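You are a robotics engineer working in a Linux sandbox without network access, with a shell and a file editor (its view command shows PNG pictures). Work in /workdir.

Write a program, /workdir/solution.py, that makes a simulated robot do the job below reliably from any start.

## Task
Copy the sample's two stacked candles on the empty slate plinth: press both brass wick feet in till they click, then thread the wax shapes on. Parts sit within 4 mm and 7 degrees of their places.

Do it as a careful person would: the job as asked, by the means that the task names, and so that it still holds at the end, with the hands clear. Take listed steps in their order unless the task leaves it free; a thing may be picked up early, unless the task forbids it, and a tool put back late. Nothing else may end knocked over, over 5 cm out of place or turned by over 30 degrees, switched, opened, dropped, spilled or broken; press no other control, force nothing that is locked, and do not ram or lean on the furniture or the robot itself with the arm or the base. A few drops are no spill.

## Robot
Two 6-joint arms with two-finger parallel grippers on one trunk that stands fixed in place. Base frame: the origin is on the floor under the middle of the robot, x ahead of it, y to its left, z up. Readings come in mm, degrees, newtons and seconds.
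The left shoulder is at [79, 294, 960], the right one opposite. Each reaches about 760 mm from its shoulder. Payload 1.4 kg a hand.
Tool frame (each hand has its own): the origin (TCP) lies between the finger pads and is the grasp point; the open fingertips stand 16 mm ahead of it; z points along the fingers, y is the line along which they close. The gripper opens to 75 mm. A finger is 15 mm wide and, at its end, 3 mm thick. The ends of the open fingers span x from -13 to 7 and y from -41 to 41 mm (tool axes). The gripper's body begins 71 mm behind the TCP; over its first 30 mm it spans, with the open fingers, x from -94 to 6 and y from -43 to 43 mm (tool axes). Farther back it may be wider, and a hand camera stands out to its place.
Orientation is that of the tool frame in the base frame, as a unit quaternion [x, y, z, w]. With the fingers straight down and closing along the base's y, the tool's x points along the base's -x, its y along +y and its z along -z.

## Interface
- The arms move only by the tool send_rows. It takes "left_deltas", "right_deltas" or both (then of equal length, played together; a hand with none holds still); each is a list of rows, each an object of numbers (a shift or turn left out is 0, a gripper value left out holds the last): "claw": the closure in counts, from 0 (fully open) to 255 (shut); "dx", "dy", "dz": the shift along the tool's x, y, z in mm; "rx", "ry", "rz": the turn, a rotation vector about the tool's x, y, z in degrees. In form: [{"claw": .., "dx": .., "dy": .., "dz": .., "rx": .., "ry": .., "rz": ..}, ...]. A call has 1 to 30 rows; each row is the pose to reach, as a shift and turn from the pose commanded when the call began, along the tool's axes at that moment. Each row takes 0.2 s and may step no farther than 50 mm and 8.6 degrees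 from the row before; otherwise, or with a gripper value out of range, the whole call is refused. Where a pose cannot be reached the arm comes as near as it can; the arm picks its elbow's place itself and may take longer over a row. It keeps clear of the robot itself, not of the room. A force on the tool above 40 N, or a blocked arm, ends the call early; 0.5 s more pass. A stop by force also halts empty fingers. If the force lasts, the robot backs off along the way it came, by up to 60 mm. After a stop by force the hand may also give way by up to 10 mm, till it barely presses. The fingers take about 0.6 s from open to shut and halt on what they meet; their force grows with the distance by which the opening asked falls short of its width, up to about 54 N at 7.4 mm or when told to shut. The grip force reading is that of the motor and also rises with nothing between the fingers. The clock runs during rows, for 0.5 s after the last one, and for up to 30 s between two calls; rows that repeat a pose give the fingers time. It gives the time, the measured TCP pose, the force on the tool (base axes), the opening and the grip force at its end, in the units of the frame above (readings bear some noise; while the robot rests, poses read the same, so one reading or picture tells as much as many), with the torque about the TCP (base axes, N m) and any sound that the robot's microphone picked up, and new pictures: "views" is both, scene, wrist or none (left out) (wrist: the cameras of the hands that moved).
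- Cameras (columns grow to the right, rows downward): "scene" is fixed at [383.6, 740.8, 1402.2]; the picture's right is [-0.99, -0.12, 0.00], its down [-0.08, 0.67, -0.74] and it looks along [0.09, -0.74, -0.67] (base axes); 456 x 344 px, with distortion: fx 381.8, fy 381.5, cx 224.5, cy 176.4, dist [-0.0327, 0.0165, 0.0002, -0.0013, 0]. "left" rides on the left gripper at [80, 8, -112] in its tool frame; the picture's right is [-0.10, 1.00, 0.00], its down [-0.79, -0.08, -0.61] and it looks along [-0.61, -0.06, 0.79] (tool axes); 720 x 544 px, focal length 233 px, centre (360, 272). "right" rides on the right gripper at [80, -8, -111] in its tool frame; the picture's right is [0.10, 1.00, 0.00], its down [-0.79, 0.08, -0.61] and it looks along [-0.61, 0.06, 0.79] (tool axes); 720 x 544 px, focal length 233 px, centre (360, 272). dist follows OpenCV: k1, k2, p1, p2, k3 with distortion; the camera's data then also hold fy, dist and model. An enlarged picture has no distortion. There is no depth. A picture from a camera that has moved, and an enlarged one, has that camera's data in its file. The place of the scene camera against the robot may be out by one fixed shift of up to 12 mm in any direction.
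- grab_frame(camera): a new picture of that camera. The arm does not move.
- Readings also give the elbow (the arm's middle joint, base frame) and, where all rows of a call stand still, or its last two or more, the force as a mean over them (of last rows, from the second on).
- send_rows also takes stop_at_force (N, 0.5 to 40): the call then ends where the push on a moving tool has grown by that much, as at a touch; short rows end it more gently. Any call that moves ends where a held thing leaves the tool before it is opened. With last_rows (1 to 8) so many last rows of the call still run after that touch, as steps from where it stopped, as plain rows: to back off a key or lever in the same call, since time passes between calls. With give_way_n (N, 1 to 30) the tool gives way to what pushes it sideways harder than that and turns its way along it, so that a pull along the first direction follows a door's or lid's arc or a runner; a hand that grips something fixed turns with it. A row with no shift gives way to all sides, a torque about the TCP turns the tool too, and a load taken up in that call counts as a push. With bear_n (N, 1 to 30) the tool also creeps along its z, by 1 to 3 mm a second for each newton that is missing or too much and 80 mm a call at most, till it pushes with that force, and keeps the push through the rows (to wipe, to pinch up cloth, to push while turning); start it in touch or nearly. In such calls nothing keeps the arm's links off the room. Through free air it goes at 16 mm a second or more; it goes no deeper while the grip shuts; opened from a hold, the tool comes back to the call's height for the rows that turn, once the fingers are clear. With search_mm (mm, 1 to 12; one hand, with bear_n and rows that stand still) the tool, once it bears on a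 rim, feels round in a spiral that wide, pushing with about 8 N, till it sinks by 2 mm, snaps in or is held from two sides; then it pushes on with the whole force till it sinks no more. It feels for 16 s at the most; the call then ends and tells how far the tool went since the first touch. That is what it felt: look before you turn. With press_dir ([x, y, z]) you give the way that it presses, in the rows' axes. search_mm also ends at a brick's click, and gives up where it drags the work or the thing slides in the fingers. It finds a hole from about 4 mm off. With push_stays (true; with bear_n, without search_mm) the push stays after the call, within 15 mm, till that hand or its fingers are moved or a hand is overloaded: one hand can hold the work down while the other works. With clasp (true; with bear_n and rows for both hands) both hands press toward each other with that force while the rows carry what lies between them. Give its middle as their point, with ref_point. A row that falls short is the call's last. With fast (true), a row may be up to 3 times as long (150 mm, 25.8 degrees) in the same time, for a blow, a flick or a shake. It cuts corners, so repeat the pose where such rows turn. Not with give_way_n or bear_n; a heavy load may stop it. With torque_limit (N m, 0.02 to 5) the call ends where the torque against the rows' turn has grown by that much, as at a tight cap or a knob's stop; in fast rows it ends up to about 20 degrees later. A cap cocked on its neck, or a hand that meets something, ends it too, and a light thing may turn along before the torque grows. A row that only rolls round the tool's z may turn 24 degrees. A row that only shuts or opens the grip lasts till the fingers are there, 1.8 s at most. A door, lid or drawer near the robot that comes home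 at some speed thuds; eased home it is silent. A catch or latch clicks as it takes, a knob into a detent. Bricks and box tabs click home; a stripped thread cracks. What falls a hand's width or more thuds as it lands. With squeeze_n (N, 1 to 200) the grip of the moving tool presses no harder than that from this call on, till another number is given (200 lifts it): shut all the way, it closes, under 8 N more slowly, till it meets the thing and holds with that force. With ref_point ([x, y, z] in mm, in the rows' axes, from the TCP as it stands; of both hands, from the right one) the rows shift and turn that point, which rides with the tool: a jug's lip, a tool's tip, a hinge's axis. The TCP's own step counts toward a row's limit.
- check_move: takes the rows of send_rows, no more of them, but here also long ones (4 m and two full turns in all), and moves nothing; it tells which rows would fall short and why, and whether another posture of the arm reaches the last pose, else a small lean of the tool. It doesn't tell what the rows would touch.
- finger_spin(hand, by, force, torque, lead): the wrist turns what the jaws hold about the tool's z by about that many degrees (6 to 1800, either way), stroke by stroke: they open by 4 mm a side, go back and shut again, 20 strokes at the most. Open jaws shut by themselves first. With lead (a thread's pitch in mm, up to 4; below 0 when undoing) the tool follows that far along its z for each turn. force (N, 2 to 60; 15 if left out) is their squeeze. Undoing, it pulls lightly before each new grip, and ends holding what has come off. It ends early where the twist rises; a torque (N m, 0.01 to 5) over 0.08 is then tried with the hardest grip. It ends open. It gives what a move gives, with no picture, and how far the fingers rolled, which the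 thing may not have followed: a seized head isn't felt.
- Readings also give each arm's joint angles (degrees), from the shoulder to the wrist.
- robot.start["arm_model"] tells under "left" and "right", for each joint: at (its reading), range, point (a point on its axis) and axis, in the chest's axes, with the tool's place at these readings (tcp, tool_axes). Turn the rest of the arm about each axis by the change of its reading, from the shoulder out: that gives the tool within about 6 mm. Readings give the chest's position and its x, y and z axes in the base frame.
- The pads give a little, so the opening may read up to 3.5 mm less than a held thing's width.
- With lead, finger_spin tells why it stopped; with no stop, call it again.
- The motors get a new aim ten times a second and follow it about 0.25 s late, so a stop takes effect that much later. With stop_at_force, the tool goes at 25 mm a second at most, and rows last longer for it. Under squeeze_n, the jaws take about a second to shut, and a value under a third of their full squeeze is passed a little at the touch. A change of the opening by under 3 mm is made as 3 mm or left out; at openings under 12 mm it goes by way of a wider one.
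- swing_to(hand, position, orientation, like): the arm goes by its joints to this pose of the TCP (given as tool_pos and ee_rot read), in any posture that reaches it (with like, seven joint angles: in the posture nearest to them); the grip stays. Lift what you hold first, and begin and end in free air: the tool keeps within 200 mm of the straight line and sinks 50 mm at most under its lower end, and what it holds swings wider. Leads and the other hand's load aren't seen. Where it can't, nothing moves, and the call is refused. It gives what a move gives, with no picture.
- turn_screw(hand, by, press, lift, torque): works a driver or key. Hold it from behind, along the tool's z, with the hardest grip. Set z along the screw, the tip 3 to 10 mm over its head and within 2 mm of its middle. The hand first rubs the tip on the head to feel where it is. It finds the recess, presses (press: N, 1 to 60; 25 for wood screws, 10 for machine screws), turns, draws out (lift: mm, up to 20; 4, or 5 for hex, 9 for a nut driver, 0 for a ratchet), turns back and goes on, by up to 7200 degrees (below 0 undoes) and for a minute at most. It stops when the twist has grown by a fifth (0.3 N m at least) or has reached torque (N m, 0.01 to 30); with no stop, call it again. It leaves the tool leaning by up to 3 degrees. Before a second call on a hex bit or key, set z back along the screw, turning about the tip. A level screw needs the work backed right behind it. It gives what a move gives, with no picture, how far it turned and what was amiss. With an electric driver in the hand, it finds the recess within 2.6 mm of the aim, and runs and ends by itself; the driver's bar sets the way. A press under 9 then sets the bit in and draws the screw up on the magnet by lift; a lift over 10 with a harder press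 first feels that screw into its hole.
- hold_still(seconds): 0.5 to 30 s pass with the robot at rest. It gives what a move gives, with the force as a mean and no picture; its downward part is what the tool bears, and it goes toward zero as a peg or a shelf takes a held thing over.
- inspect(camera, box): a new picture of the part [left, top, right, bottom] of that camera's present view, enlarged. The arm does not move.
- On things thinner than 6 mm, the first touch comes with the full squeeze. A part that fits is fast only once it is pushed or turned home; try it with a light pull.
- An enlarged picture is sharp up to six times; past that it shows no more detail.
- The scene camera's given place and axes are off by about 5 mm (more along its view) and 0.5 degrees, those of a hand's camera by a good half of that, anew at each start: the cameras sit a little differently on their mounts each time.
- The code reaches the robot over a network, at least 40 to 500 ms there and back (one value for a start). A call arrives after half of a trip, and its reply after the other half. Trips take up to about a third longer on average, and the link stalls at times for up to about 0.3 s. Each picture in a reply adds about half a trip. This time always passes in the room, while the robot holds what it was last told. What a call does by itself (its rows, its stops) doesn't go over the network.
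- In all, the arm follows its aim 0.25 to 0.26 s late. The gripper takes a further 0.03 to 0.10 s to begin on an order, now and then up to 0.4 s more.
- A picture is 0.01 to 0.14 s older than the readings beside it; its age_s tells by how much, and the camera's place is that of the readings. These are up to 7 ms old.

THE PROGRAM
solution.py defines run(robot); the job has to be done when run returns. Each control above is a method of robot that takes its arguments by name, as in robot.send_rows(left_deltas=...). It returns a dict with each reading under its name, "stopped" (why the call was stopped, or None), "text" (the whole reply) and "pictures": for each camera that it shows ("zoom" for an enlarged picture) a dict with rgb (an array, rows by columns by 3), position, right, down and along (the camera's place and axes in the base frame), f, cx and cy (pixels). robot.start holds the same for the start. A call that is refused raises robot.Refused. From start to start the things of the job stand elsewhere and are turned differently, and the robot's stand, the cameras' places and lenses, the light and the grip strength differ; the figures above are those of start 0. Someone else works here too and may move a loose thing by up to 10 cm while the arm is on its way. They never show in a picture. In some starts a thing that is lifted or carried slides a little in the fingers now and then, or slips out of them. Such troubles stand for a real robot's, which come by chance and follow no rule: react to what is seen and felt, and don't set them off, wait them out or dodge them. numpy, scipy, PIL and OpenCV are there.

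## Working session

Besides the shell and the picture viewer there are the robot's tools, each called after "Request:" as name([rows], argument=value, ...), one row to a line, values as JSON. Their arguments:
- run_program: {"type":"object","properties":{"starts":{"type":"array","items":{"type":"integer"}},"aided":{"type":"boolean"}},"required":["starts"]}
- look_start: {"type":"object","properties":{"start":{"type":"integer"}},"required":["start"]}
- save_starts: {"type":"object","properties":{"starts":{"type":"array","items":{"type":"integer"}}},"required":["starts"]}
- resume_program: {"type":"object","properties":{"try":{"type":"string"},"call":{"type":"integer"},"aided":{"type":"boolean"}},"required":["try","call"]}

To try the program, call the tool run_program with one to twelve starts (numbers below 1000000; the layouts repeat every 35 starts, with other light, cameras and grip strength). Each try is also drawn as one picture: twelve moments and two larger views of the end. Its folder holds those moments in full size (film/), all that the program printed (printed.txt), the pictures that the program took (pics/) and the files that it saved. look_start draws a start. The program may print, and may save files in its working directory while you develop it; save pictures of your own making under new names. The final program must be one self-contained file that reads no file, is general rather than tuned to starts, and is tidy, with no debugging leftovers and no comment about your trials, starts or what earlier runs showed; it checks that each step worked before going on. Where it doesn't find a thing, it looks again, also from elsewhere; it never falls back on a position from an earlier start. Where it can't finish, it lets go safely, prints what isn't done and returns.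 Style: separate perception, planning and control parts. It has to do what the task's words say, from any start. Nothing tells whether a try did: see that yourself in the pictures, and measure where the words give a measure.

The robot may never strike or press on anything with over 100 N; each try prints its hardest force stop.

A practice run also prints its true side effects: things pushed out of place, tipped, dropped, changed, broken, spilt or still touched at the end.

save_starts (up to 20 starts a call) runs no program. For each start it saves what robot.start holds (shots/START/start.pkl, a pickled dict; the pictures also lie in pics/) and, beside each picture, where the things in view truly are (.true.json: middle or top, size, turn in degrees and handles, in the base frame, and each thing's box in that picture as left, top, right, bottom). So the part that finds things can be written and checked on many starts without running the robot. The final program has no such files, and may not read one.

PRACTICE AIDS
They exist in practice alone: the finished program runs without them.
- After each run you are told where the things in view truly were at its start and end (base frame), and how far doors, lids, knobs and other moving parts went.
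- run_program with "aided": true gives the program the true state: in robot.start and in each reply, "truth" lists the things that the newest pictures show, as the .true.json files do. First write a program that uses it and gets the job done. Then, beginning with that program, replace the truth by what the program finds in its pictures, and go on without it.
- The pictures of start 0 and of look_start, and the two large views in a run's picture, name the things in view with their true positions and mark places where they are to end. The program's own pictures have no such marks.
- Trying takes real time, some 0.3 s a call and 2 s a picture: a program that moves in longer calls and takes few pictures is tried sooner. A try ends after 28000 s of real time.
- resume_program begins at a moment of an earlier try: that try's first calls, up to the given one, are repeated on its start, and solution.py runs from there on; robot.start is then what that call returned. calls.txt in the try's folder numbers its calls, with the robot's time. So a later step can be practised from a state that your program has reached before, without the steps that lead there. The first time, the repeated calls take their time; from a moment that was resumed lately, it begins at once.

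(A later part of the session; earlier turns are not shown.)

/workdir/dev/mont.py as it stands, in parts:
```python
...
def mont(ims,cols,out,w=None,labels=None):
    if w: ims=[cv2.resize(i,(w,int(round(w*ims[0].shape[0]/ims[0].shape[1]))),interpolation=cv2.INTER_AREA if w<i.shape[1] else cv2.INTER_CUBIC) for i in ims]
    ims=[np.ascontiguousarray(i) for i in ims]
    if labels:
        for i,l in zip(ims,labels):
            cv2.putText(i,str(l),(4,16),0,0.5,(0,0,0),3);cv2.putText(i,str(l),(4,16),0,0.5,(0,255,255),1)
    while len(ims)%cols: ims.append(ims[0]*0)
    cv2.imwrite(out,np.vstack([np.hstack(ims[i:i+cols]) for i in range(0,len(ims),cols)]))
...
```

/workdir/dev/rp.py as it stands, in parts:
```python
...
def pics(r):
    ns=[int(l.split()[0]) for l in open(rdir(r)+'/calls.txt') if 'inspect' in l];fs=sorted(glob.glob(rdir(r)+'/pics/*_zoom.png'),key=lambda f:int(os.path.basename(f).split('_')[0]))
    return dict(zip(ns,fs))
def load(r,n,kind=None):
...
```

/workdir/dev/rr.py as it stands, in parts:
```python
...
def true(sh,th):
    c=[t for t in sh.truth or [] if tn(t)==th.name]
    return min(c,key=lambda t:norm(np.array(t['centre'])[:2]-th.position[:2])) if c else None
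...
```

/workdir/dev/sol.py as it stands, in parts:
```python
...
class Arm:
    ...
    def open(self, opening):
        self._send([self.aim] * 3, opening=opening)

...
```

Request:
run_program(starts=[69,70,71,72,73,74,75,76,77,78,79,80], aided=true)

```text
start 69: the program ran to its end; ended at 798 s after 448 calls; force stops 0; side effects: none; picture: runs/033_start69/film.png
truly, at the start (base frame, mm): empty slate plinth middle [463.0, -130.0, 750.0], turned 161.0 degrees; red wax disc middle [549.0, -547.0, 748.0], turned 68.0 degrees; cream wax rosette middle [453.0, 63.0, 749.0], turned -68.0 degrees; green wax saucer middle [698.0, -234.0, 751.0], turned 46.0 degrees; yellow wax disc middle [611.0, 180.0, 748.0], turned -91.0 degrees; pink wax rosette middle [420.0, -282.0, 749.0], turned -108.0 degrees; blue wax cone middle [548.0, 318.0, 753.0], turned -30.0 degrees; teal wax disc middle [688.0, 18.0, 748.0], turned -38.0 degrees; orange wax ball middle [513.0, -284.0, 755.0], turned 111.0 degrees; purple wax rosette middle [582.0, -271.0, 749.0], turned -99.0 degrees; cream wax saucer middle [544.0, 32.0, 751.0], turned 60.0 degrees; red wax ball middle [685.0, -397.0, 755.0], turned -70.0 degrees; footed wick middle [423.0, 223.0, 811.0], turned -7.0 degrees; footed wick middle [669.0, -67.0, 811.0], turned -8.0 degrees
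truly, at the end (base frame, mm): empty slate plinth middle [463.0, -130.0, 750.0], turned 161.0 degrees; red wax disc middle [513.0, -148.0, 777.0], turned 117.0 degrees; cream wax rosette middle [512.0, -148.0, 794.0], turned -129.0 degrees; green wax saucer middle [512.0, -148.0, 814.0], turned 116.0 degrees; yellow wax disc middle [513.0, -147.0, 833.0], turned -121.0 degrees; pink wax rosette middle [513.0, -148.0, 850.0], turned -87.0 degrees; blue wax cone middle [513.0, -147.0, 872.0], turned -71.0 degrees; teal wax disc middle [414.0, -113.0, 777.0], turned -78.0 degrees; orange wax ball middle [414.0, -113.0, 800.0], turned 91.0 degrees; purple wax rosette middle [413.0, -113.0, 824.0], turned -100.0 degrees; cream wax saucer middle [414.0, -112.0, 844.0], turned 40.0 degrees; red wax ball middle [414.0, -113.0, 870.0], turned -100.0 degrees; footed wick middle [414.0, -113.0, 826.0], turned -111.0 degrees; footed wick middle [512.0, -147.0, 826.0], turned 23.0 degrees
RESULT OK calls 448 t 797.5 cpu 21

start 70: the program ran to its end; ended at 921 s after 468 calls; force stops 0; side effects: none; picture: runs/033_start70/film.png
truly, at the start (base frame, mm): empty slate plinth middle [480.0, 70.0, 750.0], turned -90.0 degrees; red wax disc middle [510.0, -368.0, 748.0], turned -58.0 degrees; cream wax rosette middle [375.0, 274.0, 749.0], turned -124.0 degrees; green wax saucer middle [348.0, -302.0, 751.0], turned 148.0 degrees; yellow wax disc middle [494.0, 371.0, 748.0], turned 165.0 degrees; pink wax rosette middle [354.0, -57.0, 749.0], turned -65.0 degrees; blue wax cone middle [557.0, 274.0, 753.0], turned 159.0 degrees; teal wax disc middle [375.0, 75.0, 748.0], turned 88.0 degrees; orange wax ball middle [541.0, -153.0, 755.0],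 turned -56.0 degrees; purple wax rosette middle [588.0, -78.0, 749.0], turned -62.0 degrees; cream wax saucer middle [481.0, 240.0, 751.0], turned -34.0 degrees; red wax ball middle [470.0, -203.0, 755.0], turned 51.0 degrees; footed wick middle [673.0, 313.0, 811.0], turned 148.0 degrees; footed wick middle [673.0, -1.0, 811.0], turned -89.0 degrees
truly, at the end (base frame, mm): empty slate plinth middle [480.0, 70.0, 750.0], turned -90.0 degrees; red wax disc middle [480.0, 122.0, 777.0], turned -68.0 degrees; cream wax rosette middle [479.0, 122.0, 794.0], turned -114.0 degrees; green wax saucer middle [479.0, 122.0, 814.0], turned 68.0 degrees; yellow wax disc middle [479.0, 122.0, 833.0], turned 146.0 degrees; pink wax rosette middle [480.0, 123.0, 850.0], turned -44.0 degrees; blue wax cone middle [480.0, 122.0, 872.0], turned 139.0 degrees; teal wax disc middle [479.0, 19.0, 777.0], turned 39.0 degrees; orange wax ball middle [479.0, 17.0, 800.0], turned -36.0 degrees; purple wax rosette middle [479.0, 17.0, 824.0], turned -51.0 degrees; cream wax saucer middle [480.0, 19.0, 844.0], turned -34.0 degrees; red wax ball middle [479.0, 18.0, 870.0], turned 71.0 degrees; footed wick middle [480.0, 122.0, 826.0], turned 133.0 degrees; footed wick middle [480.0, 18.0, 826.0], turned -76.0 degrees
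Trying again: the cream rosette is not where it was.
RESULT OK calls 468 t 920.6 cpu 27

start 71: the program ran to its end; ended at 965 s after 496 calls; force stops 0; side effects: none; picture: runs/033_start71/film.png
truly, at the start (base frame, mm): empty slate plinth middle [574.0, 110.0, 750.0], turned -96.0 degrees; red wax disc middle [531.0, -231.0, 748.0], turned 147.0 degrees; cream wax rosette middle [432.0, 260.0, 749.0], turned -64.0 degrees; green wax saucer middle [414.0, 76.0, 751.0], turned 114.0 degrees; yellow wax disc middle [599.0, 529.0, 748.0], turned -172.0 degrees; pink wax rosette middle [386.0, -45.0, 749.0], turned -117.0 degrees; blue wax cone middle [424.0, 373.0, 753.0], turned 64.0 degrees; teal wax disc middle [560.0, 400.0, 748.0], turned -36.0 degrees; orange wax ball middle [600.0, -45.0, 755.0], turned 7.0 degrees; purple wax rosette middle [467.0, -92.0, 749.0], turned -117.0 degrees; cream wax saucer middle [335.0, 36.0, 751.0], turned 102.0 degrees; red wax ball middle [674.0, -48.0, 755.0], turned -43.0 degrees; footed wick middle [421.0, 534.0, 811.0], turned -58.0 degrees; footed wick middle [390.0, -345.0, 811.0], turned 151.0 degrees
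truly, at the end (base frame, mm): empty slate plinth middle [574.0, 110.0, 750.0], turned -97.0 degrees; red wax disc middle [579.0, 162.0, 777.0], turned -173.0 degrees; cream wax rosette middle [579.0, 162.0, 794.0], turned -35.0 degrees; green wax saucer middle [579.0, 162.0, 814.0], turned 164.0 degrees; yellow wax disc middle [579.0, 162.0, 833.0], turned 147.0 degrees; pink wax rosette middle [581.0, 162.0, 850.0], turned -76.0 degrees; blue wax cone middle [580.0, 161.0, 872.0], turned 15.0 degrees; teal wax disc middle [568.0, 59.0, 777.0], turned -16.0 degrees; orange wax ball middle [567.0, 58.0, 800.0], turned -13.0 degrees; purple wax rosette middle [567.0, 58.0, 824.0], turned -98.0 degrees; cream wax saucer middle [567.0, 58.0, 844.0], turned 2.0 degrees; red wax ball middle [567.0, 58.0, 870.0], turned -32.0 degrees; footed wick middle [580.0, 162.0, 826.0], turned -108.0 degrees; footed wick middle [568.0, 59.0, 826.0], turned -97.0 degrees
RESULT OK calls 496 t 964.9 cpu 22

start 72: the program ran to its end; ended at 837 s after 478 calls; force stops 0; side effects: none; picture: runs/033_start72/film.png
truly, at the start (base frame, mm): empty slate plinth middle [473.0, 18.0, 750.0], turned -85.0 degrees; red wax disc middle [314.0, -5.0, 748.0], turned -116.0 degrees; cream wax rosette middle [391.0, 210.0, 749.0], turned -115.0 degrees; green wax saucer middle [404.0, -254.0, 751.0], turned 44.0 degrees; yellow wax disc middle [527.0, 434.0, 748.0], turned -49.0 degrees; pink wax rosette middle [262.0, -127.0, 749.0], turned -99.0 degrees; blue wax cone middle [556.0, 263.0, 753.0], turned -114.0 degrees; teal wax disc middle [357.0, 340.0, 748.0], turned -9.0 degrees; orange wax ball middle [437.0, -401.0, 755.0], turned 78.0 degrees; purple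 wax rosette middle [353.0, -101.0, 749.0], turned -98.0 degrees; cream wax saucer middle [525.0, 178.0, 751.0], turned 112.0 degrees; red wax ball middle [576.0, -119.0, 755.0], turned -112.0 degrees; footed wick middle [326.0, 116.0, 811.0], turned 26.0 degrees; footed wick middle [245.0, -262.0, 811.0], turned 179.0 degrees; finished sample middle [716.0, 158.0, 818.0], turned -81.0 degrees
truly, at the end (base frame, mm): empty slate plinth middle [473.0, 18.0, 750.0], turned -85.0 degrees; red wax disc middle [468.0, 71.0, 777.0], turned 54.0 degrees; cream wax rosette middle [469.0, 71.0, 794.0], turned 66.0 degrees; green wax saucer middle [468.0, 70.0, 814.0], turned 55.0 degrees; yellow wax disc middle [468.0, 70.0, 833.0], turned -72.0 degrees; pink wax rosette middle [469.0, 71.0, 850.0], turned -20.0 degrees; blue wax cone middle [468.0, 69.0, 872.0], turned -134.0 degrees; teal wax disc middle [478.0, -34.0, 777.0], turned -69.0 degrees; orange wax ball middle [478.0, -33.0, 800.0], turned -26.0 degrees; purple wax rosette middle [477.0, -34.0, 824.0], turned -108.0 degrees; cream wax saucer middle [477.0, -33.0, 844.0], turned 145.0 degrees; red wax ball middle [477.0, -34.0, 870.0], turned -112.0 degrees; footed wick middle [468.0, 70.0, 826.0], turned 0.0 degrees; footed wick middle [478.0, -33.0, 826.0], turned -130.0 degrees
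Trying again: the cream rosette is not where it was.
Trying again: stopped in row 14 (right hand): the held thing left the tool; the commanded pose is now the measured one.
Trying again: stopped in row 6 (left hand): the held thing left the tool; the commanded pose is now the measured one.
RESULT OK calls 478 t 836.7 cpu 26

start 73: the program ran to its end; ended at 936 s after 501 calls; force stops 0; side effects: none; picture: runs/033_start73/film.png
truly, at the start (base frame, mm): empty slate plinth middle [577.0, 156.0, 750.0], turned -175.0 degrees; red wax disc middle [503.0, -358.0, 748.0], turned -102.0 degrees; cream wax rosette middle [352.0, 136.0, 749.0], turned -101.0 degrees; green wax saucer middle [292.0, -104.0, 751.0], turned 149.0 degrees; yellow wax disc middle [305.0, 5.0, 748.0], turned -11.0 degrees; pink wax rosette middle [465.0, -183.0, 749.0], turned -94.0 degrees; blue wax cone middle [326.0, 325.0, 753.0], turned 169.0 degrees; teal wax disc middle [455.0, 263.0, 748.0], turned 174.0 degrees; orange wax ball middle [380.0, -129.0, 755.0], turned 149.0 degrees; purple wax rosette middle [327.0, -282.0, 749.0], turned -60.0 degrees; cream wax saucer middle [506.0, -12.0, 751.0], turned 153.0 degrees; red wax ball middle [619.0, -258.0, 755.0], turned 85.0 degrees; footed wick middle [583.0, -175.0, 811.0], turned -94.0 degrees; footed wick middle [304.0, -188.0, 811.0], turned 159.0 degrees
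truly, at the end (base frame, mm): empty slate plinth middle [576.0, 156.0, 750.0], turned -175.0 degrees; red wax disc middle [628.0, 160.0, 777.0], turned -92.0 degrees; cream wax rosette middle [628.0, 161.0, 794.0], turned -60.0 degrees; green wax saucer middle [628.0, 160.0, 814.0], turned -141.0 degrees; yellow wax disc middle [628.0, 160.0, 833.0], turned 39.0 degrees; pink wax rosette middle [628.0, 160.0, 850.0], turned -64.0 degrees; blue wax cone middle [628.0, 160.0, 872.0], turned 69.0 degrees; teal wax disc middle [524.0, 151.0, 777.0], turned 13.0 degrees; orange wax ball middle [525.0, 151.0, 800.0], turned 179.0 degrees; purple wax rosette middle [524.0, 151.0, 824.0], turned -1.0 degrees; cream wax saucer middle [524.0, 151.0, 844.0], turned 173.0 degrees; red wax ball middle [524.0, 150.0, 870.0], turned 125.0 degrees; footed wick middle [628.0, 160.0, 826.0], turned -127.0 degrees; footed wick middle [525.0, 151.0, 826.0], turned -163.0 degrees
RESULT OK calls 501 t 935.3 cpu 25

start 74: the program ran to its end; ended at 816 s after 449 calls; force stops 0; side effects: none; picture: runs/033_start74/film.png
truly, at the start (base frame, mm): empty slate plinth middle [570.0, 37.0, 750.0], turned 94.0 degrees; red wax disc middle [356.0, -200.0, 748.0], turned 100.0 degrees; cream wax rosette middle [287.0, 253.0, 749.0], turned -121.0 degrees; green wax saucer middle [376.0, 15.0, 751.0], turned 50.0 degrees; yellow wax disc middle [406.0, 350.0, 748.0], turned -5.0 degrees; pink wax rosette middle [460.0, -23.0, 749.0], turned -120.0 degrees; blue wax cone middle [386.0, 156.0, 753.0], turned 56.0 degrees; teal wax disc middle [538.0, 453.0, 748.0], turned -133.0 degrees; orange wax ball middle [333.0, -327.0, 755.0], turned -24.0 degrees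; purple wax rosette middle [435.0, -137.0, 749.0], turned -58.0 degrees; cream wax saucer middle [583.0, 338.0, 751.0], turned -129.0 degrees; red wax ball middle [513.0, -139.0, 755.0], turned -111.0 degrees; footed wick middle [519.0, 221.0, 811.0], turned -41.0 degrees; footed wick middle [462.0, -313.0, 811.0], turned 28.0 degrees; sample sign middle [683.0, -127.0, 766.0], turned -100.0 degrees
truly, at the end (base frame, mm): empty slate plinth middle [570.0, 37.0, 750.0], turned 94.0 degrees; red wax disc middle [573.0, -15.0, 777.0], turned 163.0 degrees; cream wax rosette middle [573.0, -15.0, 794.0], turned 159.0 degrees; green wax saucer middle [573.0, -16.0, 814.0], turned 30.0 degrees; yellow wax disc middle [573.0, -14.0, 833.0], turned -65.0 degrees; pink wax rosette middle [573.0, -15.0, 850.0], turned -130.0 degrees; blue wax cone middle [573.0, -15.0, 872.0], turned 26.0 degrees; teal wax disc middle [567.0, 89.0, 777.0], turned -163.0 degrees; orange wax ball middle [566.0, 89.0, 800.0], turned 26.0 degrees; purple wax rosette middle [567.0, 90.0, 824.0], turned -38.0 degrees; cream wax saucer middle [566.0, 89.0, 844.0], turned -136.0 degrees; red wax ball middle [566.0, 89.0, 870.0], turned -91.0 degrees; footed wick middle [567.0, 89.0, 826.0], turned -48.0 degrees; footed wick middle [573.0, -15.0, 826.0], turned 103.0 degrees
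Trying again: the cream saucer is not where it was.
RESULT OK calls 449 t 815.9 cpu 19

start 75: the program ran to its end; ended at 811 s after 434 calls; force stops 0; side effects: none; picture: runs/033_start75/film.png
truly, at the start (base frame, mm): empty slate plinth middle [397.0, -20.0, 750.0], turned -24.0 degrees; red wax disc middle [321.0, -263.0, 748.0], turned -74.0 degrees; cream wax rosette middle [413.0, 206.0, 749.0], turned -56.0 degrees; green wax saucer middle [224.0, -349.0, 751.0], turned -31.0 degrees; yellow wax disc middle [522.0, 416.0, 748.0], turned -28.0 degrees; pink wax rosette middle [222.0, -102.0, 749.0], turned -88.0 degrees; blue wax cone middle [291.0, 305.0, 753.0], turned -151.0 degrees; teal wax disc middle [352.0, 392.0, 748.0], turned -167.0 degrees; orange wax ball middle [479.0, -300.0, 755.0], turned 111.0 degrees; purple wax rosette middle [350.0, -149.0, 749.0], turned -82.0 degrees; cream wax saucer middle [204.0, -21.0, 751.0], turned -131.0 degrees; red wax ball middle [305.0, -370.0, 755.0], turned -150.0 degrees; footed wick middle [394.0, 125.0, 811.0], turned -37.0 degrees; footed wick middle [452.0, -228.0, 811.0], turned -94.0 degrees; finished sample middle [643.0, 47.0, 818.0], turned -94.0 degrees; sample sign middle [666.0, -173.0, 766.0], turned -100.0 degrees
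truly, at the end (base frame, mm): empty slate plinth middle [397.0, -20.0, 750.0], turned -24.0 degrees; red wax disc middle [349.0, 2.0, 777.0], turned 56.0 degrees; cream wax rosette middle [349.0, 2.0, 794.0], turned 174.0 degrees; green wax saucer middle [349.0, 1.0, 814.0], turned 119.0 degrees; yellow wax disc middle [349.0, 2.0, 833.0], turned -88.0 degrees; pink wax rosette middle [349.0, 2.0, 850.0], turned 152.0 degrees; blue wax cone middle [349.0, 1.0, 872.0], turned 89.0 degrees; teal wax disc middle [445.0, -41.0, 777.0], turned -117.0 degrees; orange wax ball middle [445.0, -41.0, 800.0], turned 101.0 degrees; purple wax rosette middle [444.0, -41.0, 824.0], turned -81.0 degrees; cream wax saucer middle [445.0, -42.0, 844.0], turned 129.0 degrees; red wax ball middle [444.0, -41.0, 870.0], turned 160.0 degrees; footed wick middle [350.0, 2.0, 826.0], turned -39.0 degrees; footed wick middle [445.0, -41.0, 826.0], turned -80.0 degrees
RESULT OK calls 434 t 811.2 cpu 22

start 76: the program ran to its end; ended at 910 s after 462 calls; force stops 0; side effects: none; picture: runs/033_start76/film.png
truly, at the start (base frame, mm): empty slate plinth middle [480.0, -69.0, 750.0], turned -151.0 degrees; red wax disc middle [415.0, -371.0, 748.0], turned -136.0 degrees; cream wax rosette middle [316.0, 199.0, 749.0], turned -100.0 degrees; green wax saucer middle [265.0, -327.0, 751.0], turned -145.0 degrees; yellow wax disc middle [265.0, 344.0, 748.0], turned 164.0 degrees; pink wax rosette middle [297.0, -244.0, 749.0], turned -120.0 degrees; blue wax cone middle [278.0, 60.0, 753.0], turned 84.0 degrees; teal wax disc middle [293.0, -115.0, 748.0], turned 103.0 degrees; orange wax ball middle [393.0, -520.0, 755.0], turned -149.0 degrees; purple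 wax rosette middle [380.0, -227.0, 749.0], turned -86.0 degrees; cream wax saucer middle [412.0, 270.0, 751.0], turned 95.0 degrees; red wax ball middle [584.0, -264.0, 755.0], turned 31.0 degrees; footed wick middle [439.0, 106.0, 811.0], turned -129.0 degrees; footed wick middle [482.0, -208.0, 811.0], turned 116.0 degrees; sample sign middle [708.0, -195.0, 766.0], turned -109.0 degrees
truly, at the end (base frame, mm): empty slate plinth middle [480.0, -69.0, 750.0], turned -151.0 degrees; red wax disc middle [525.0, -44.0, 777.0], turned -36.0 degrees; cream wax rosette middle [525.0, -44.0, 794.0], turned -50.0 degrees; green wax saucer middle [525.0, -44.0, 814.0], turned -114.0 degrees; yellow wax disc middle [525.0, -44.0, 833.0], turned 34.0 degrees; pink wax rosette middle [526.0, -45.0, 850.0], turned -99.0 degrees; blue wax cone middle [525.0, -45.0, 872.0], turned 44.0 degrees; teal wax disc middle [434.0, -95.0, 777.0], turned 144.0 degrees; orange wax ball middle [434.0, -94.0, 800.0], turned -30.0 degrees; purple wax rosette middle [434.0, -94.0, 824.0], turned -76.0 degrees; cream wax saucer middle [434.0, -94.0, 844.0], turned 85.0 degrees; red wax ball middle [434.0, -94.0, 870.0], turned 51.0 degrees; footed wick middle [526.0, -44.0, 826.0], turned -143.0 degrees; footed wick middle [435.0, -94.0, 826.0], turned 131.0 degrees
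RESULT OK calls 462 t 910.0 cpu 19

start 77: the program ran to its end; ended at 832 s after 450 calls; force stops 0; side effects: none; picture: runs/033_start77/film.png
truly, at the start (base frame, mm): empty slate plinth middle [456.0, -85.0, 750.0], turned -172.0 degrees; red wax disc middle [488.0, -463.0, 748.0], turned 58.0 degrees; cream wax rosette middle [429.0, 51.0, 749.0], turned -95.0 degrees; green wax saucer middle [658.0, -256.0, 751.0], turned 10.0 degrees; yellow wax disc middle [643.0, 22.0, 748.0], turned -138.0 degrees; pink wax rosette middle [333.0, -265.0, 749.0], turned -108.0 degrees; blue wax cone middle [328.0, 99.0, 753.0], turned -28.0 degrees; teal wax disc middle [431.0, 214.0, 748.0], turned -34.0 degrees; orange wax ball middle [612.0, -62.0, 755.0], turned -141.0 degrees; purple wax rosette middle [410.0, -224.0, 749.0], turned -75.0 degrees; cream wax saucer middle [628.0, 234.0, 751.0], turned -7.0 degrees; red wax ball middle [481.0, -285.0, 755.0], turned -17.0 degrees; footed wick middle [507.0, 121.0, 811.0], turned -18.0 degrees; footed wick middle [335.0, -353.0, 811.0], turned 160.0 degrees
truly, at the end (base frame, mm): empty slate plinth middle [456.0, -85.0, 750.0], turned -172.0 degrees; red wax disc middle [508.0, -78.0, 777.0], turned 68.0 degrees; cream wax rosette middle [507.0, -78.0, 794.0], turned 34.0 degrees; green wax saucer middle [507.0, -79.0, 814.0], turned 71.0 degrees; yellow wax disc middle [507.0, -78.0, 833.0], turned 173.0 degrees; pink wax rosette middle [508.0, -77.0, 850.0], turned 162.0 degrees; blue wax cone middle [507.0, -78.0, 872.0], turned -58.0 degrees; teal wax disc middle [404.0, -93.0, 777.0], turned -174.0 degrees; orange wax ball middle [404.0, -93.0, 800.0], turned -132.0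 degrees; purple wax rosette middle [404.0, -92.0, 824.0], turned -60.0 degrees; cream wax saucer middle [403.0, -92.0, 844.0], turned -46.0 degrees; red wax ball middle [404.0, -92.0, 870.0], turned 14.0 degrees; footed wick middle [507.0, -78.0, 826.0], turned -58.0 degrees
RESULT OK calls 450 t 832.0 cpu 20

start 78: the program ran to its end; ended at 865 s after 468 calls; force stops 0; side effects: none; picture: runs/033_start78/film.png
truly, at the start (base frame, mm): empty slate plinth middle [371.0, 10.0, 750.0], turned -7.0 degrees; red wax disc middle [420.0, -415.0, 748.0], turned 116.0 degrees; cream wax rosette middle [308.0, 208.0, 749.0], turned -74.0 degrees; green wax saucer middle [475.0, -313.0, 751.0], turned 155.0 degrees; yellow wax disc middle [390.0, 127.0, 748.0], turned -54.0 degrees; pink wax rosette middle [322.0, -94.0, 749.0], turned -83.0 degrees; blue wax cone middle [615.0, 162.0, 753.0], turned -68.0 degrees; teal wax disc middle [530.0, 48.0, 748.0], turned 31.0 degrees; orange wax ball middle [497.0, -244.0, 755.0], turned -97.0 degrees; purple wax rosette middle [426.0, -127.0, 749.0], turned -84.0 degrees; cream wax saucer middle [418.0, 333.0, 751.0], turned -162.0 degrees; red wax ball middle [612.0, -222.0, 755.0], turned 93.0 degrees; footed wick middle [506.0, 272.0, 811.0], turned -4.0 degrees; footed wick middle [527.0, -89.0, 811.0], turned 62.0 degrees; sample sign middle [679.0, -67.0, 766.0], turned -95.0 degrees
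truly, at the end (base frame, mm): empty slate plinth middle [371.0, 10.0, 750.0], turned -7.0 degrees; red wax disc middle [318.0, 16.0, 777.0], turned -54.0 degrees; cream wax rosette middle [319.0, 15.0, 794.0], turned 177.0 degrees; green wax saucer middle [319.0, 16.0, 814.0], turned -35.0 degrees; yellow wax disc middle [318.0, 16.0, 833.0], turned -64.0 degrees; pink wax rosette middle [319.0, 15.0, 850.0], turned -142.0 degrees; blue wax cone middle [319.0, 16.0, 872.0], turned -178.0 degrees; teal wax disc middle [422.0, 5.0, 777.0], turned 22.0 degrees; orange wax ball middle [422.0, 4.0, 800.0], turned -117.0 degrees; purple wax rosette middle [422.0, 4.0, 824.0], turned -73.0 degrees; cream wax saucer middle [423.0, 4.0, 844.0], turned 157.0 degrees; red wax ball middle [422.0, 4.0, 870.0], turned 122.0 degrees; footed wick middle [319.0, 16.0, 826.0], turned -61.0 degrees; footed wick middle [422.0, 4.0, 826.0], turned 80.0 degrees
Trying again: stopped in row 5 (right hand): the held thing left the tool; the commanded pose is now the measured one.
RESULT OK calls 468 t 865.0 cpu 25

start 79: the program ran to its end; ended at 864 s after 439 calls; force stops 0; side effects: none; picture: runs/033_start79/film.png
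truly, at the start (base frame, mm): empty slate plinth middle [480.0, 165.0, 750.0], turned 176.0 degrees; red wax disc middle [577.0, -136.0, 748.0], turned -139.0 degrees; cream wax rosette middle [382.0, 298.0, 749.0], turned -95.0 degrees; green wax saucer middle [576.0, 43.0, 751.0], turned -150.0 degrees; yellow wax disc middle [406.0, 391.0, 748.0], turned -142.0 degrees; pink wax rosette middle [333.0, -71.0, 749.0], turned -96.0 degrees; blue wax cone middle [448.0, 307.0, 753.0], turned -85.0 degrees; teal wax disc middle [558.0, 389.0, 748.0], turned 44.0 degrees; orange wax ball middle [443.0, 17.0, 755.0], turned -13.0 degrees; purple wax rosette middle [442.0, -63.0, 749.0], turned -74.0 degrees; cream wax saucer middle [314.0, 175.0, 751.0], turned -168.0 degrees; red wax ball middle [591.0, -250.0, 755.0], turned -67.0 degrees; footed wick middle [354.0, 473.0, 811.0], turned 22.0 degrees; footed wick middle [498.0, -318.0, 811.0], turned 65.0 degrees; finished sample middle [716.0, 188.0, 818.0], turned -67.0 degrees
truly, at the end (base frame, mm): empty slate plinth middle [480.0, 164.0, 750.0], turned 176.0 degrees; red wax disc middle [532.0, 161.0, 777.0], turned -169.0 degrees; cream wax rosette middle [531.0, 161.0, 794.0], turned -5.0 degrees; green wax saucer middle [532.0, 160.0, 814.0], turned -139.0 degrees; yellow wax disc middle [531.0, 160.0, 833.0], turned -172.0 degrees; pink wax rosette middle [532.0, 161.0, 850.0], turned -66.0 degrees; blue wax cone middle [531.0, 161.0, 872.0], turned -105.0 degrees; teal wax disc middle [428.0, 167.0, 777.0], turned -176.0 degrees; orange wax ball middle [428.0, 168.0, 800.0], turned -33.0 degrees; purple wax rosette middle [429.0, 169.0, 824.0], turned -54.0 degrees; cream wax saucer middle [429.0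, 169.0, 844.0], turned -157.0 degrees; red wax ball middle [428.0, 168.0, 870.0], turned -27.0 degrees; footed wick middle [428.0, 168.0, 826.0], turned 118.0 degrees; footed wick middle [532.0, 160.0, 826.0], turned 115.0 degrees
RESULT OK calls 439 t 863.9 cpu 20

start 80: the program ran to its end; ended at 773 s after 426 calls; force stops 0; side effects: none; picture: runs/033_start80/film.png
truly, at the start (base frame, mm): empty slate plinth middle [430.0, 70.0, 750.0], turned -90.0 degrees; red wax disc middle [591.0, -308.0, 748.0], turned -122.0 degrees; cream wax rosette middle [360.0, 308.0, 749.0], turned -56.0 degrees; green wax saucer middle [329.0, -224.0, 751.0], turned -65.0 degrees; yellow wax disc middle [385.0, 393.0, 748.0], turned 170.0 degrees; pink wax rosette middle [302.0, -62.0, 749.0], turned -65.0 degrees; blue wax cone middle [651.0, 27.0, 753.0], turned 128.0 degrees; teal wax disc middle [461.0, 327.0, 748.0], turned 4.0 degrees; orange wax ball middle [535.0, 107.0, 755.0], turned 176.0 degrees; purple wax rosette middle [494.0, -112.0, 749.0], turned -86.0 degrees; cream wax saucer middle [449.0, 236.0, 751.0], turned 125.0 degrees; red wax ball middle [299.0, -339.0, 755.0], turned -131.0 degrees; footed wick middle [570.0, 177.0, 811.0], turned -90.0 degrees; footed wick middle [311.0, 109.0, 811.0], turned -75.0 degrees; sample sign middle [628.0, -139.0, 766.0], turned -85.0 degrees
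truly, at the end (base frame, mm): empty slate plinth middle [430.0, 70.0, 750.0], turned -90.0 degrees; red wax disc middle [429.0, 122.0, 777.0], turned 156.0 degrees; cream wax rosette middle [430.0, 122.0, 794.0], turned 24.0 degrees; green wax saucer middle [430.0, 123.0, 814.0], turned -35.0 degrees; yellow wax disc middle [429.0, 122.0, 833.0], turned 140.0 degrees; pink wax rosette middle [429.0, 123.0, 850.0], turned -44.0 degrees; blue wax cone middle [430.0, 122.0, 872.0], turned 59.0 degrees; teal wax disc middle [430.0, 18.0, 777.0], turned -146.0 degrees; orange wax ball middle [429.0, 18.0, 800.0], turned -44.0 degrees; purple wax rosette middle [429.0, 17.0, 824.0], turned -66.0 degrees; cream wax saucer middle [429.0, 18.0, 844.0], turned 45.0 degrees; red wax ball middle [429.0, 18.0, 870.0], turned 170.0 degrees; footed wick middle [430.0, 122.0, 826.0], turned -156.0 degrees; footed wick middle [430.0, 18.0, 826.0], turned -117.0 degrees
RESULT OK calls 426 t 773.2 cpu 20
```

```bash
cd /workdir && ls start0 start0/pics shots | head -60; ls shots/0 shots/0/pics; python3 - <<'EOF'
import json,glob
f=sorted(glob.glob('/workdir/shots/0/**/*.true.json',recursive=True));print(f)
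for t in json.load(open(f[-1])): print(t)
EOF
```

```text
shots:
0
1
10
11
12
13
14
15
16
17
18
19
2
20
21
22
23
24
25
26
27
28
29
3
30
31
32
33
34
4
5
6
7
8
9

start0:
pics

start0/pics:
000_left.json
000_left.png
000_right.json
000_right.png
000_scene.json
000_scene.png
shots/0:
pics
start.pkl

shots/0/pics:
000_left.json
000_left.png
000_left.true.json
000_right.json
000_right.png
000_right.true.json
000_scene.json
000_scene.png
000_scene.true.json
['/workdir/shots/0/pics/000_left.true.json', '/workdir/shots/0/pics/000_right.true.json', '/workdir/shots/0/pics/000_scene.true.json']
time_s
things
```

View /workdir/runs/033_start80/film.png

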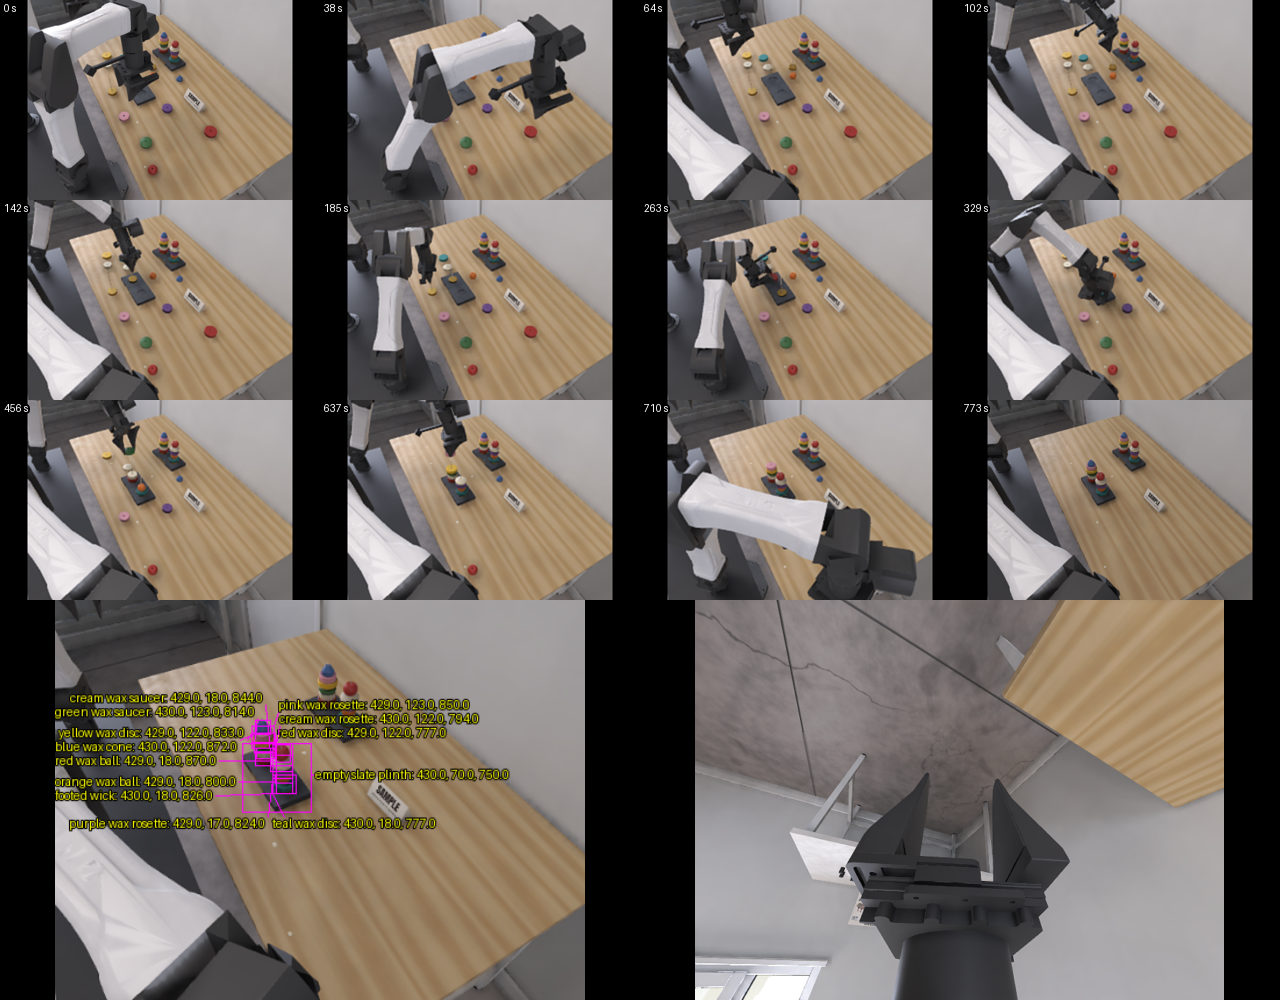

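```bash
cd /workdir && python3 - <<'EOF'
import json,glob
for t in json.load(open('/workdir/shots/0/pics/000_scene.true.json'))['things']:
    if 'rosette' in t['name'] or 'disc' in t['name'] or 'plinth' in t['name']: print(t)
EOF
grep -E "read #|rosette" -A0 runs/033_start80/log.txt | cut -c1-150 | head -20; grep -A12 "==  purple rosette" runs/033_start80/log.txt | cut -c1-170;  grep -A12 "==  cream rosette" runs/033_start80/log.txt | cut -c1-170
```

```text
{'name': 'empty slate plinth', 'centre': [480.0, 70.0, 750.0], 'size': [200.0, 96.0, 20.0], 'yaw': -90.0, 'tilt': 0, 'foot_top_z': [740.0, 760.0], 'box': [194, 161, 243, 225]}
{'name': 'red wax disc', 'centre': [510.0, -368.0, 748.0], 'size': [54.0, 54.0, 16.0], 'yaw': -58.0, 'tilt': 0, 'foot_top_z': [740.0, 756.0], 'box': [220, 93, 236, 105]}
{'name': 'cream wax rosette', 'centre': [375.0, 274.0, 749.0], 'size': [47.0, 47.0, 18.0], 'yaw': -124.0, 'tilt': 0, 'foot_top_z': [740.0, 758.0], 'box': [246, 252, 270, 276]}
{'name': 'yellow wax disc', 'centre': [494.0, 371.0, 748.0], 'size': [54.0, 54.0, 16.0], 'yaw': 165.0, 'tilt': 0, 'foot_top_z': [740.0, 756.0], 'box': [177, 286, 206, 315]}
{'name': 'pink wax rosette', 'centre': [354.0, -57.0, 749.0], 'size': [47.0, 47.0, 18.0], 'yaw': -65.0, 'tilt': 0, 'foot_top_z': [740.0, 758.0]}
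{'name': 'teal wax disc', 'centre': [375.0, 75.0, 748.0], 'size': [54.0, 54.0, 16.0], 'yaw': 88.0, 'tilt': 0, 'foot_top_z': [740.0, 756.0], 'box': [251, 186, 274, 206]}
{'name': 'purple wax rosette', 'centre': [588.0, -78.0, 749.0], 'size': [47.0, 47.0, 18.0], 'yaw': -62.0, 'tilt': 0, 'foot_top_z': [740.0, 758.0], 'box': [180, 143, 197, 158]}
  31   93.1   look #5 right f311 n=8 0.3s cream rosette:missing>standing@[353.1 309.9] footed wick:missing>standing@[303.7 109.3]
--
  34  102.0   read #34 True ['red disc', 'cream rosette', 'green saucer', 'yellow disc', 'pink rosette', 'blue cone', 'teal disc', 'orange ball', 'pur
--
 160  331.1 ==  cream rosette
--
 191  378.8   look #191 left f813 n=1 P 0.1s cream rosette:missing>mounted@[420.8 122.5]
--
 246  469.7 ==  purple rosette
--
 277  524.6   look #277 right f546 n=4 P 0.1s purple rosette:missing>mounted@[421.1  18.5]
--
 333  615.0 ==  pink rosette
--
 361  652.8   look #361 left f584 n=3 P 0.1s pink rosette:missing>mounted@[420.9 122.1]
 246  469.7 ==  purple rosette
 246  469.7   plan [ 485.6 -111.9] right h20 ease 1.00 lean 30.0 tcp [-3.  18.1] y 0.0 roll 0.0 via None 0.6s
 251  489.1   look #251 right f233 n=4 P 0.1s
 253  493.3   settle 1 [-0.1  1.   2.3]
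 255  494.4   look #255 right f802 n=1 0.1s
 256  495.9   settle 1 [0.7 1.1 2.3]
 258  498.0   settle 2 [0.2 0.7 1.1]
 260  501.7   close 45.2
 261  503.3   stance h40 low 0 ease 1.00
 263  506.6   grip #263 w 45.2 was lean 30.2 tcp [-3. 18.] y 0.0 roll 0.0 now lean 29.9 tcp [-3.2 19. ] y -0.0 roll 0.0
 264  506.6   look #264 right f563 n=3 P 0.1s
 267  510.3   grip #267 w 45.2 was lean 29.9 tcp [-3.1 19. ] y 0.0 roll 0.0 now lean 29.8 tcp [-3.2 19. ] y -0.0 roll 0.1
 268  510.3   look #268 right f643 n=2 P 0.1s
 160  331.1 ==  cream rosette
 160  331.1   plan [351.9 307.6] left h-30 ease 0.97 lean -16.0 tcp [ 1.7 18.1] y 0.0 roll 0.0 via None 0.6s
 162  338.1   look #162 left f233 n=6 0.2s
 164  342.0   settle 1 [ 1.1 -0.9  1.4]
 166  343.1   look #166 left f886 n=1 0.1s
 167  344.6   settle 1 [ 1.2 -1.1  1.7]
 169  346.8   settle 2 [ 1.  -0.7  0.7]
 171  350.0   close 46.4
 172  351.7   stance h50 low 0 ease 0.92
 174  357.6   grip #174 w 46.4 was lean -15.9 tcp [ 2.  17.6] y 0.0 roll 0.0 now lean -17.7 tcp [ 0.4 18.8] y 0.2 roll 0.2
 175  357.6   look #175 left f554 n=4 P 0.1s
 178  360.8   grip #178 w 46.4 was lean -17.7 tcp [ 1.2 18.8] y 0.0 roll 0.0 now lean -16.8 tcp [ 0.4 17.7] y 0.3 roll 0.2
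 179  360.8   look #179 left f650 n=1 P 0.1s
```

```bash
cd /workdir && cat > dev/v1.py <<'EOF'
from rp import *
ims=[];L=[];S=int(os.environ.get('S',600))
for a in sys.argv[1:]:
    r,n=a.split(':');im=cv2.imread(pics(r)[int(n)]);ims.append(cv2.resize(im,(S,S*im.shape[0]//im.shape[1]),interpolation=cv2.INTER_AREA)[...,::-1]);L.append(a)
mont(ims,min(len(ims),int(os.environ.get('C',2))),'a.png',labels=L)
EOF
python3 dev/v1.py 33.80:34 33.80:166 33.80:174 33.80:263 33.80:191 33.80:277; cat dev/vz.py dev/mont.py
```

```text
import numpy as np,cv2
def draw(v,sets,centre=None,r=None,size=480,gain=1.0):
    if centre is None: M=np.array([[size/720,0,0],[0,size/720,0.]]);wh=(size,int(size*544/720))
    else:
        c=v.project(centre);r=v.scale(centre)*r;k=size/2/r;M=np.array([[k,0,size/2-c[0]*k],[0,k,size/2-c[1]*k]]);wh=(size,size)
    im=cv2.warpAffine((np.clip(v.image*gain,0,1)*255).astype(np.uint8)[...,::-1].copy(),M,wh,flags=cv2.INTER_CUBIC)
    for pts,col in zip(sets,((0,255,0),(0,0,255),(255,255,0),(255,0,255))*20):
        px=v.project(pts) if pts.shape[-1]==3 else pts
        for q in px: cv2.circle(im,tuple(np.round(16*(M@np.r_[np.clip(q,-3000,3000),1])).astype(int)),12,col,-1,cv2.LINE_AA,4)
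    return im
def ring(r,z,n=60):
    a=np.linspace(0,6.283,n);return np.c_[r*np.cos(a),r*np.sin(a),a*0+z]
import sys,cv2,numpy as np
def mont(ims,cols,out,w=None,labels=None):
    if w: ims=[cv2.resize(i,(w,int(round(w*ims[0].shape[0]/ims[0].shape[1]))),interpolation=cv2.INTER_AREA if w<i.shape[1] else cv2.INTER_CUBIC) for i in ims]
    ims=[np.ascontiguousarray(i) for i in ims]
    if labels:
        for i,l in zip(ims,labels):
            cv2.putText(i,str(l),(4,16),0,0.5,(0,0,0),3);cv2.putText(i,str(l),(4,16),0,0.5,(0,255,255),1)
    while len(ims)%cols: ims.append(ims[0]*0)
    cv2.imwrite(out,np.vstack([np.hstack(ims[i:i+cols]) for i in range(0,len(ims),cols)]))
if __name__=='__main__':
    fs=sys.argv[4:]
    mont([cv2.imread(f) for f in fs],int(sys.argv[2]),sys.argv[1],int(sys.argv[3]),[f.split('/')[-1][:-4] for f in fs])
```

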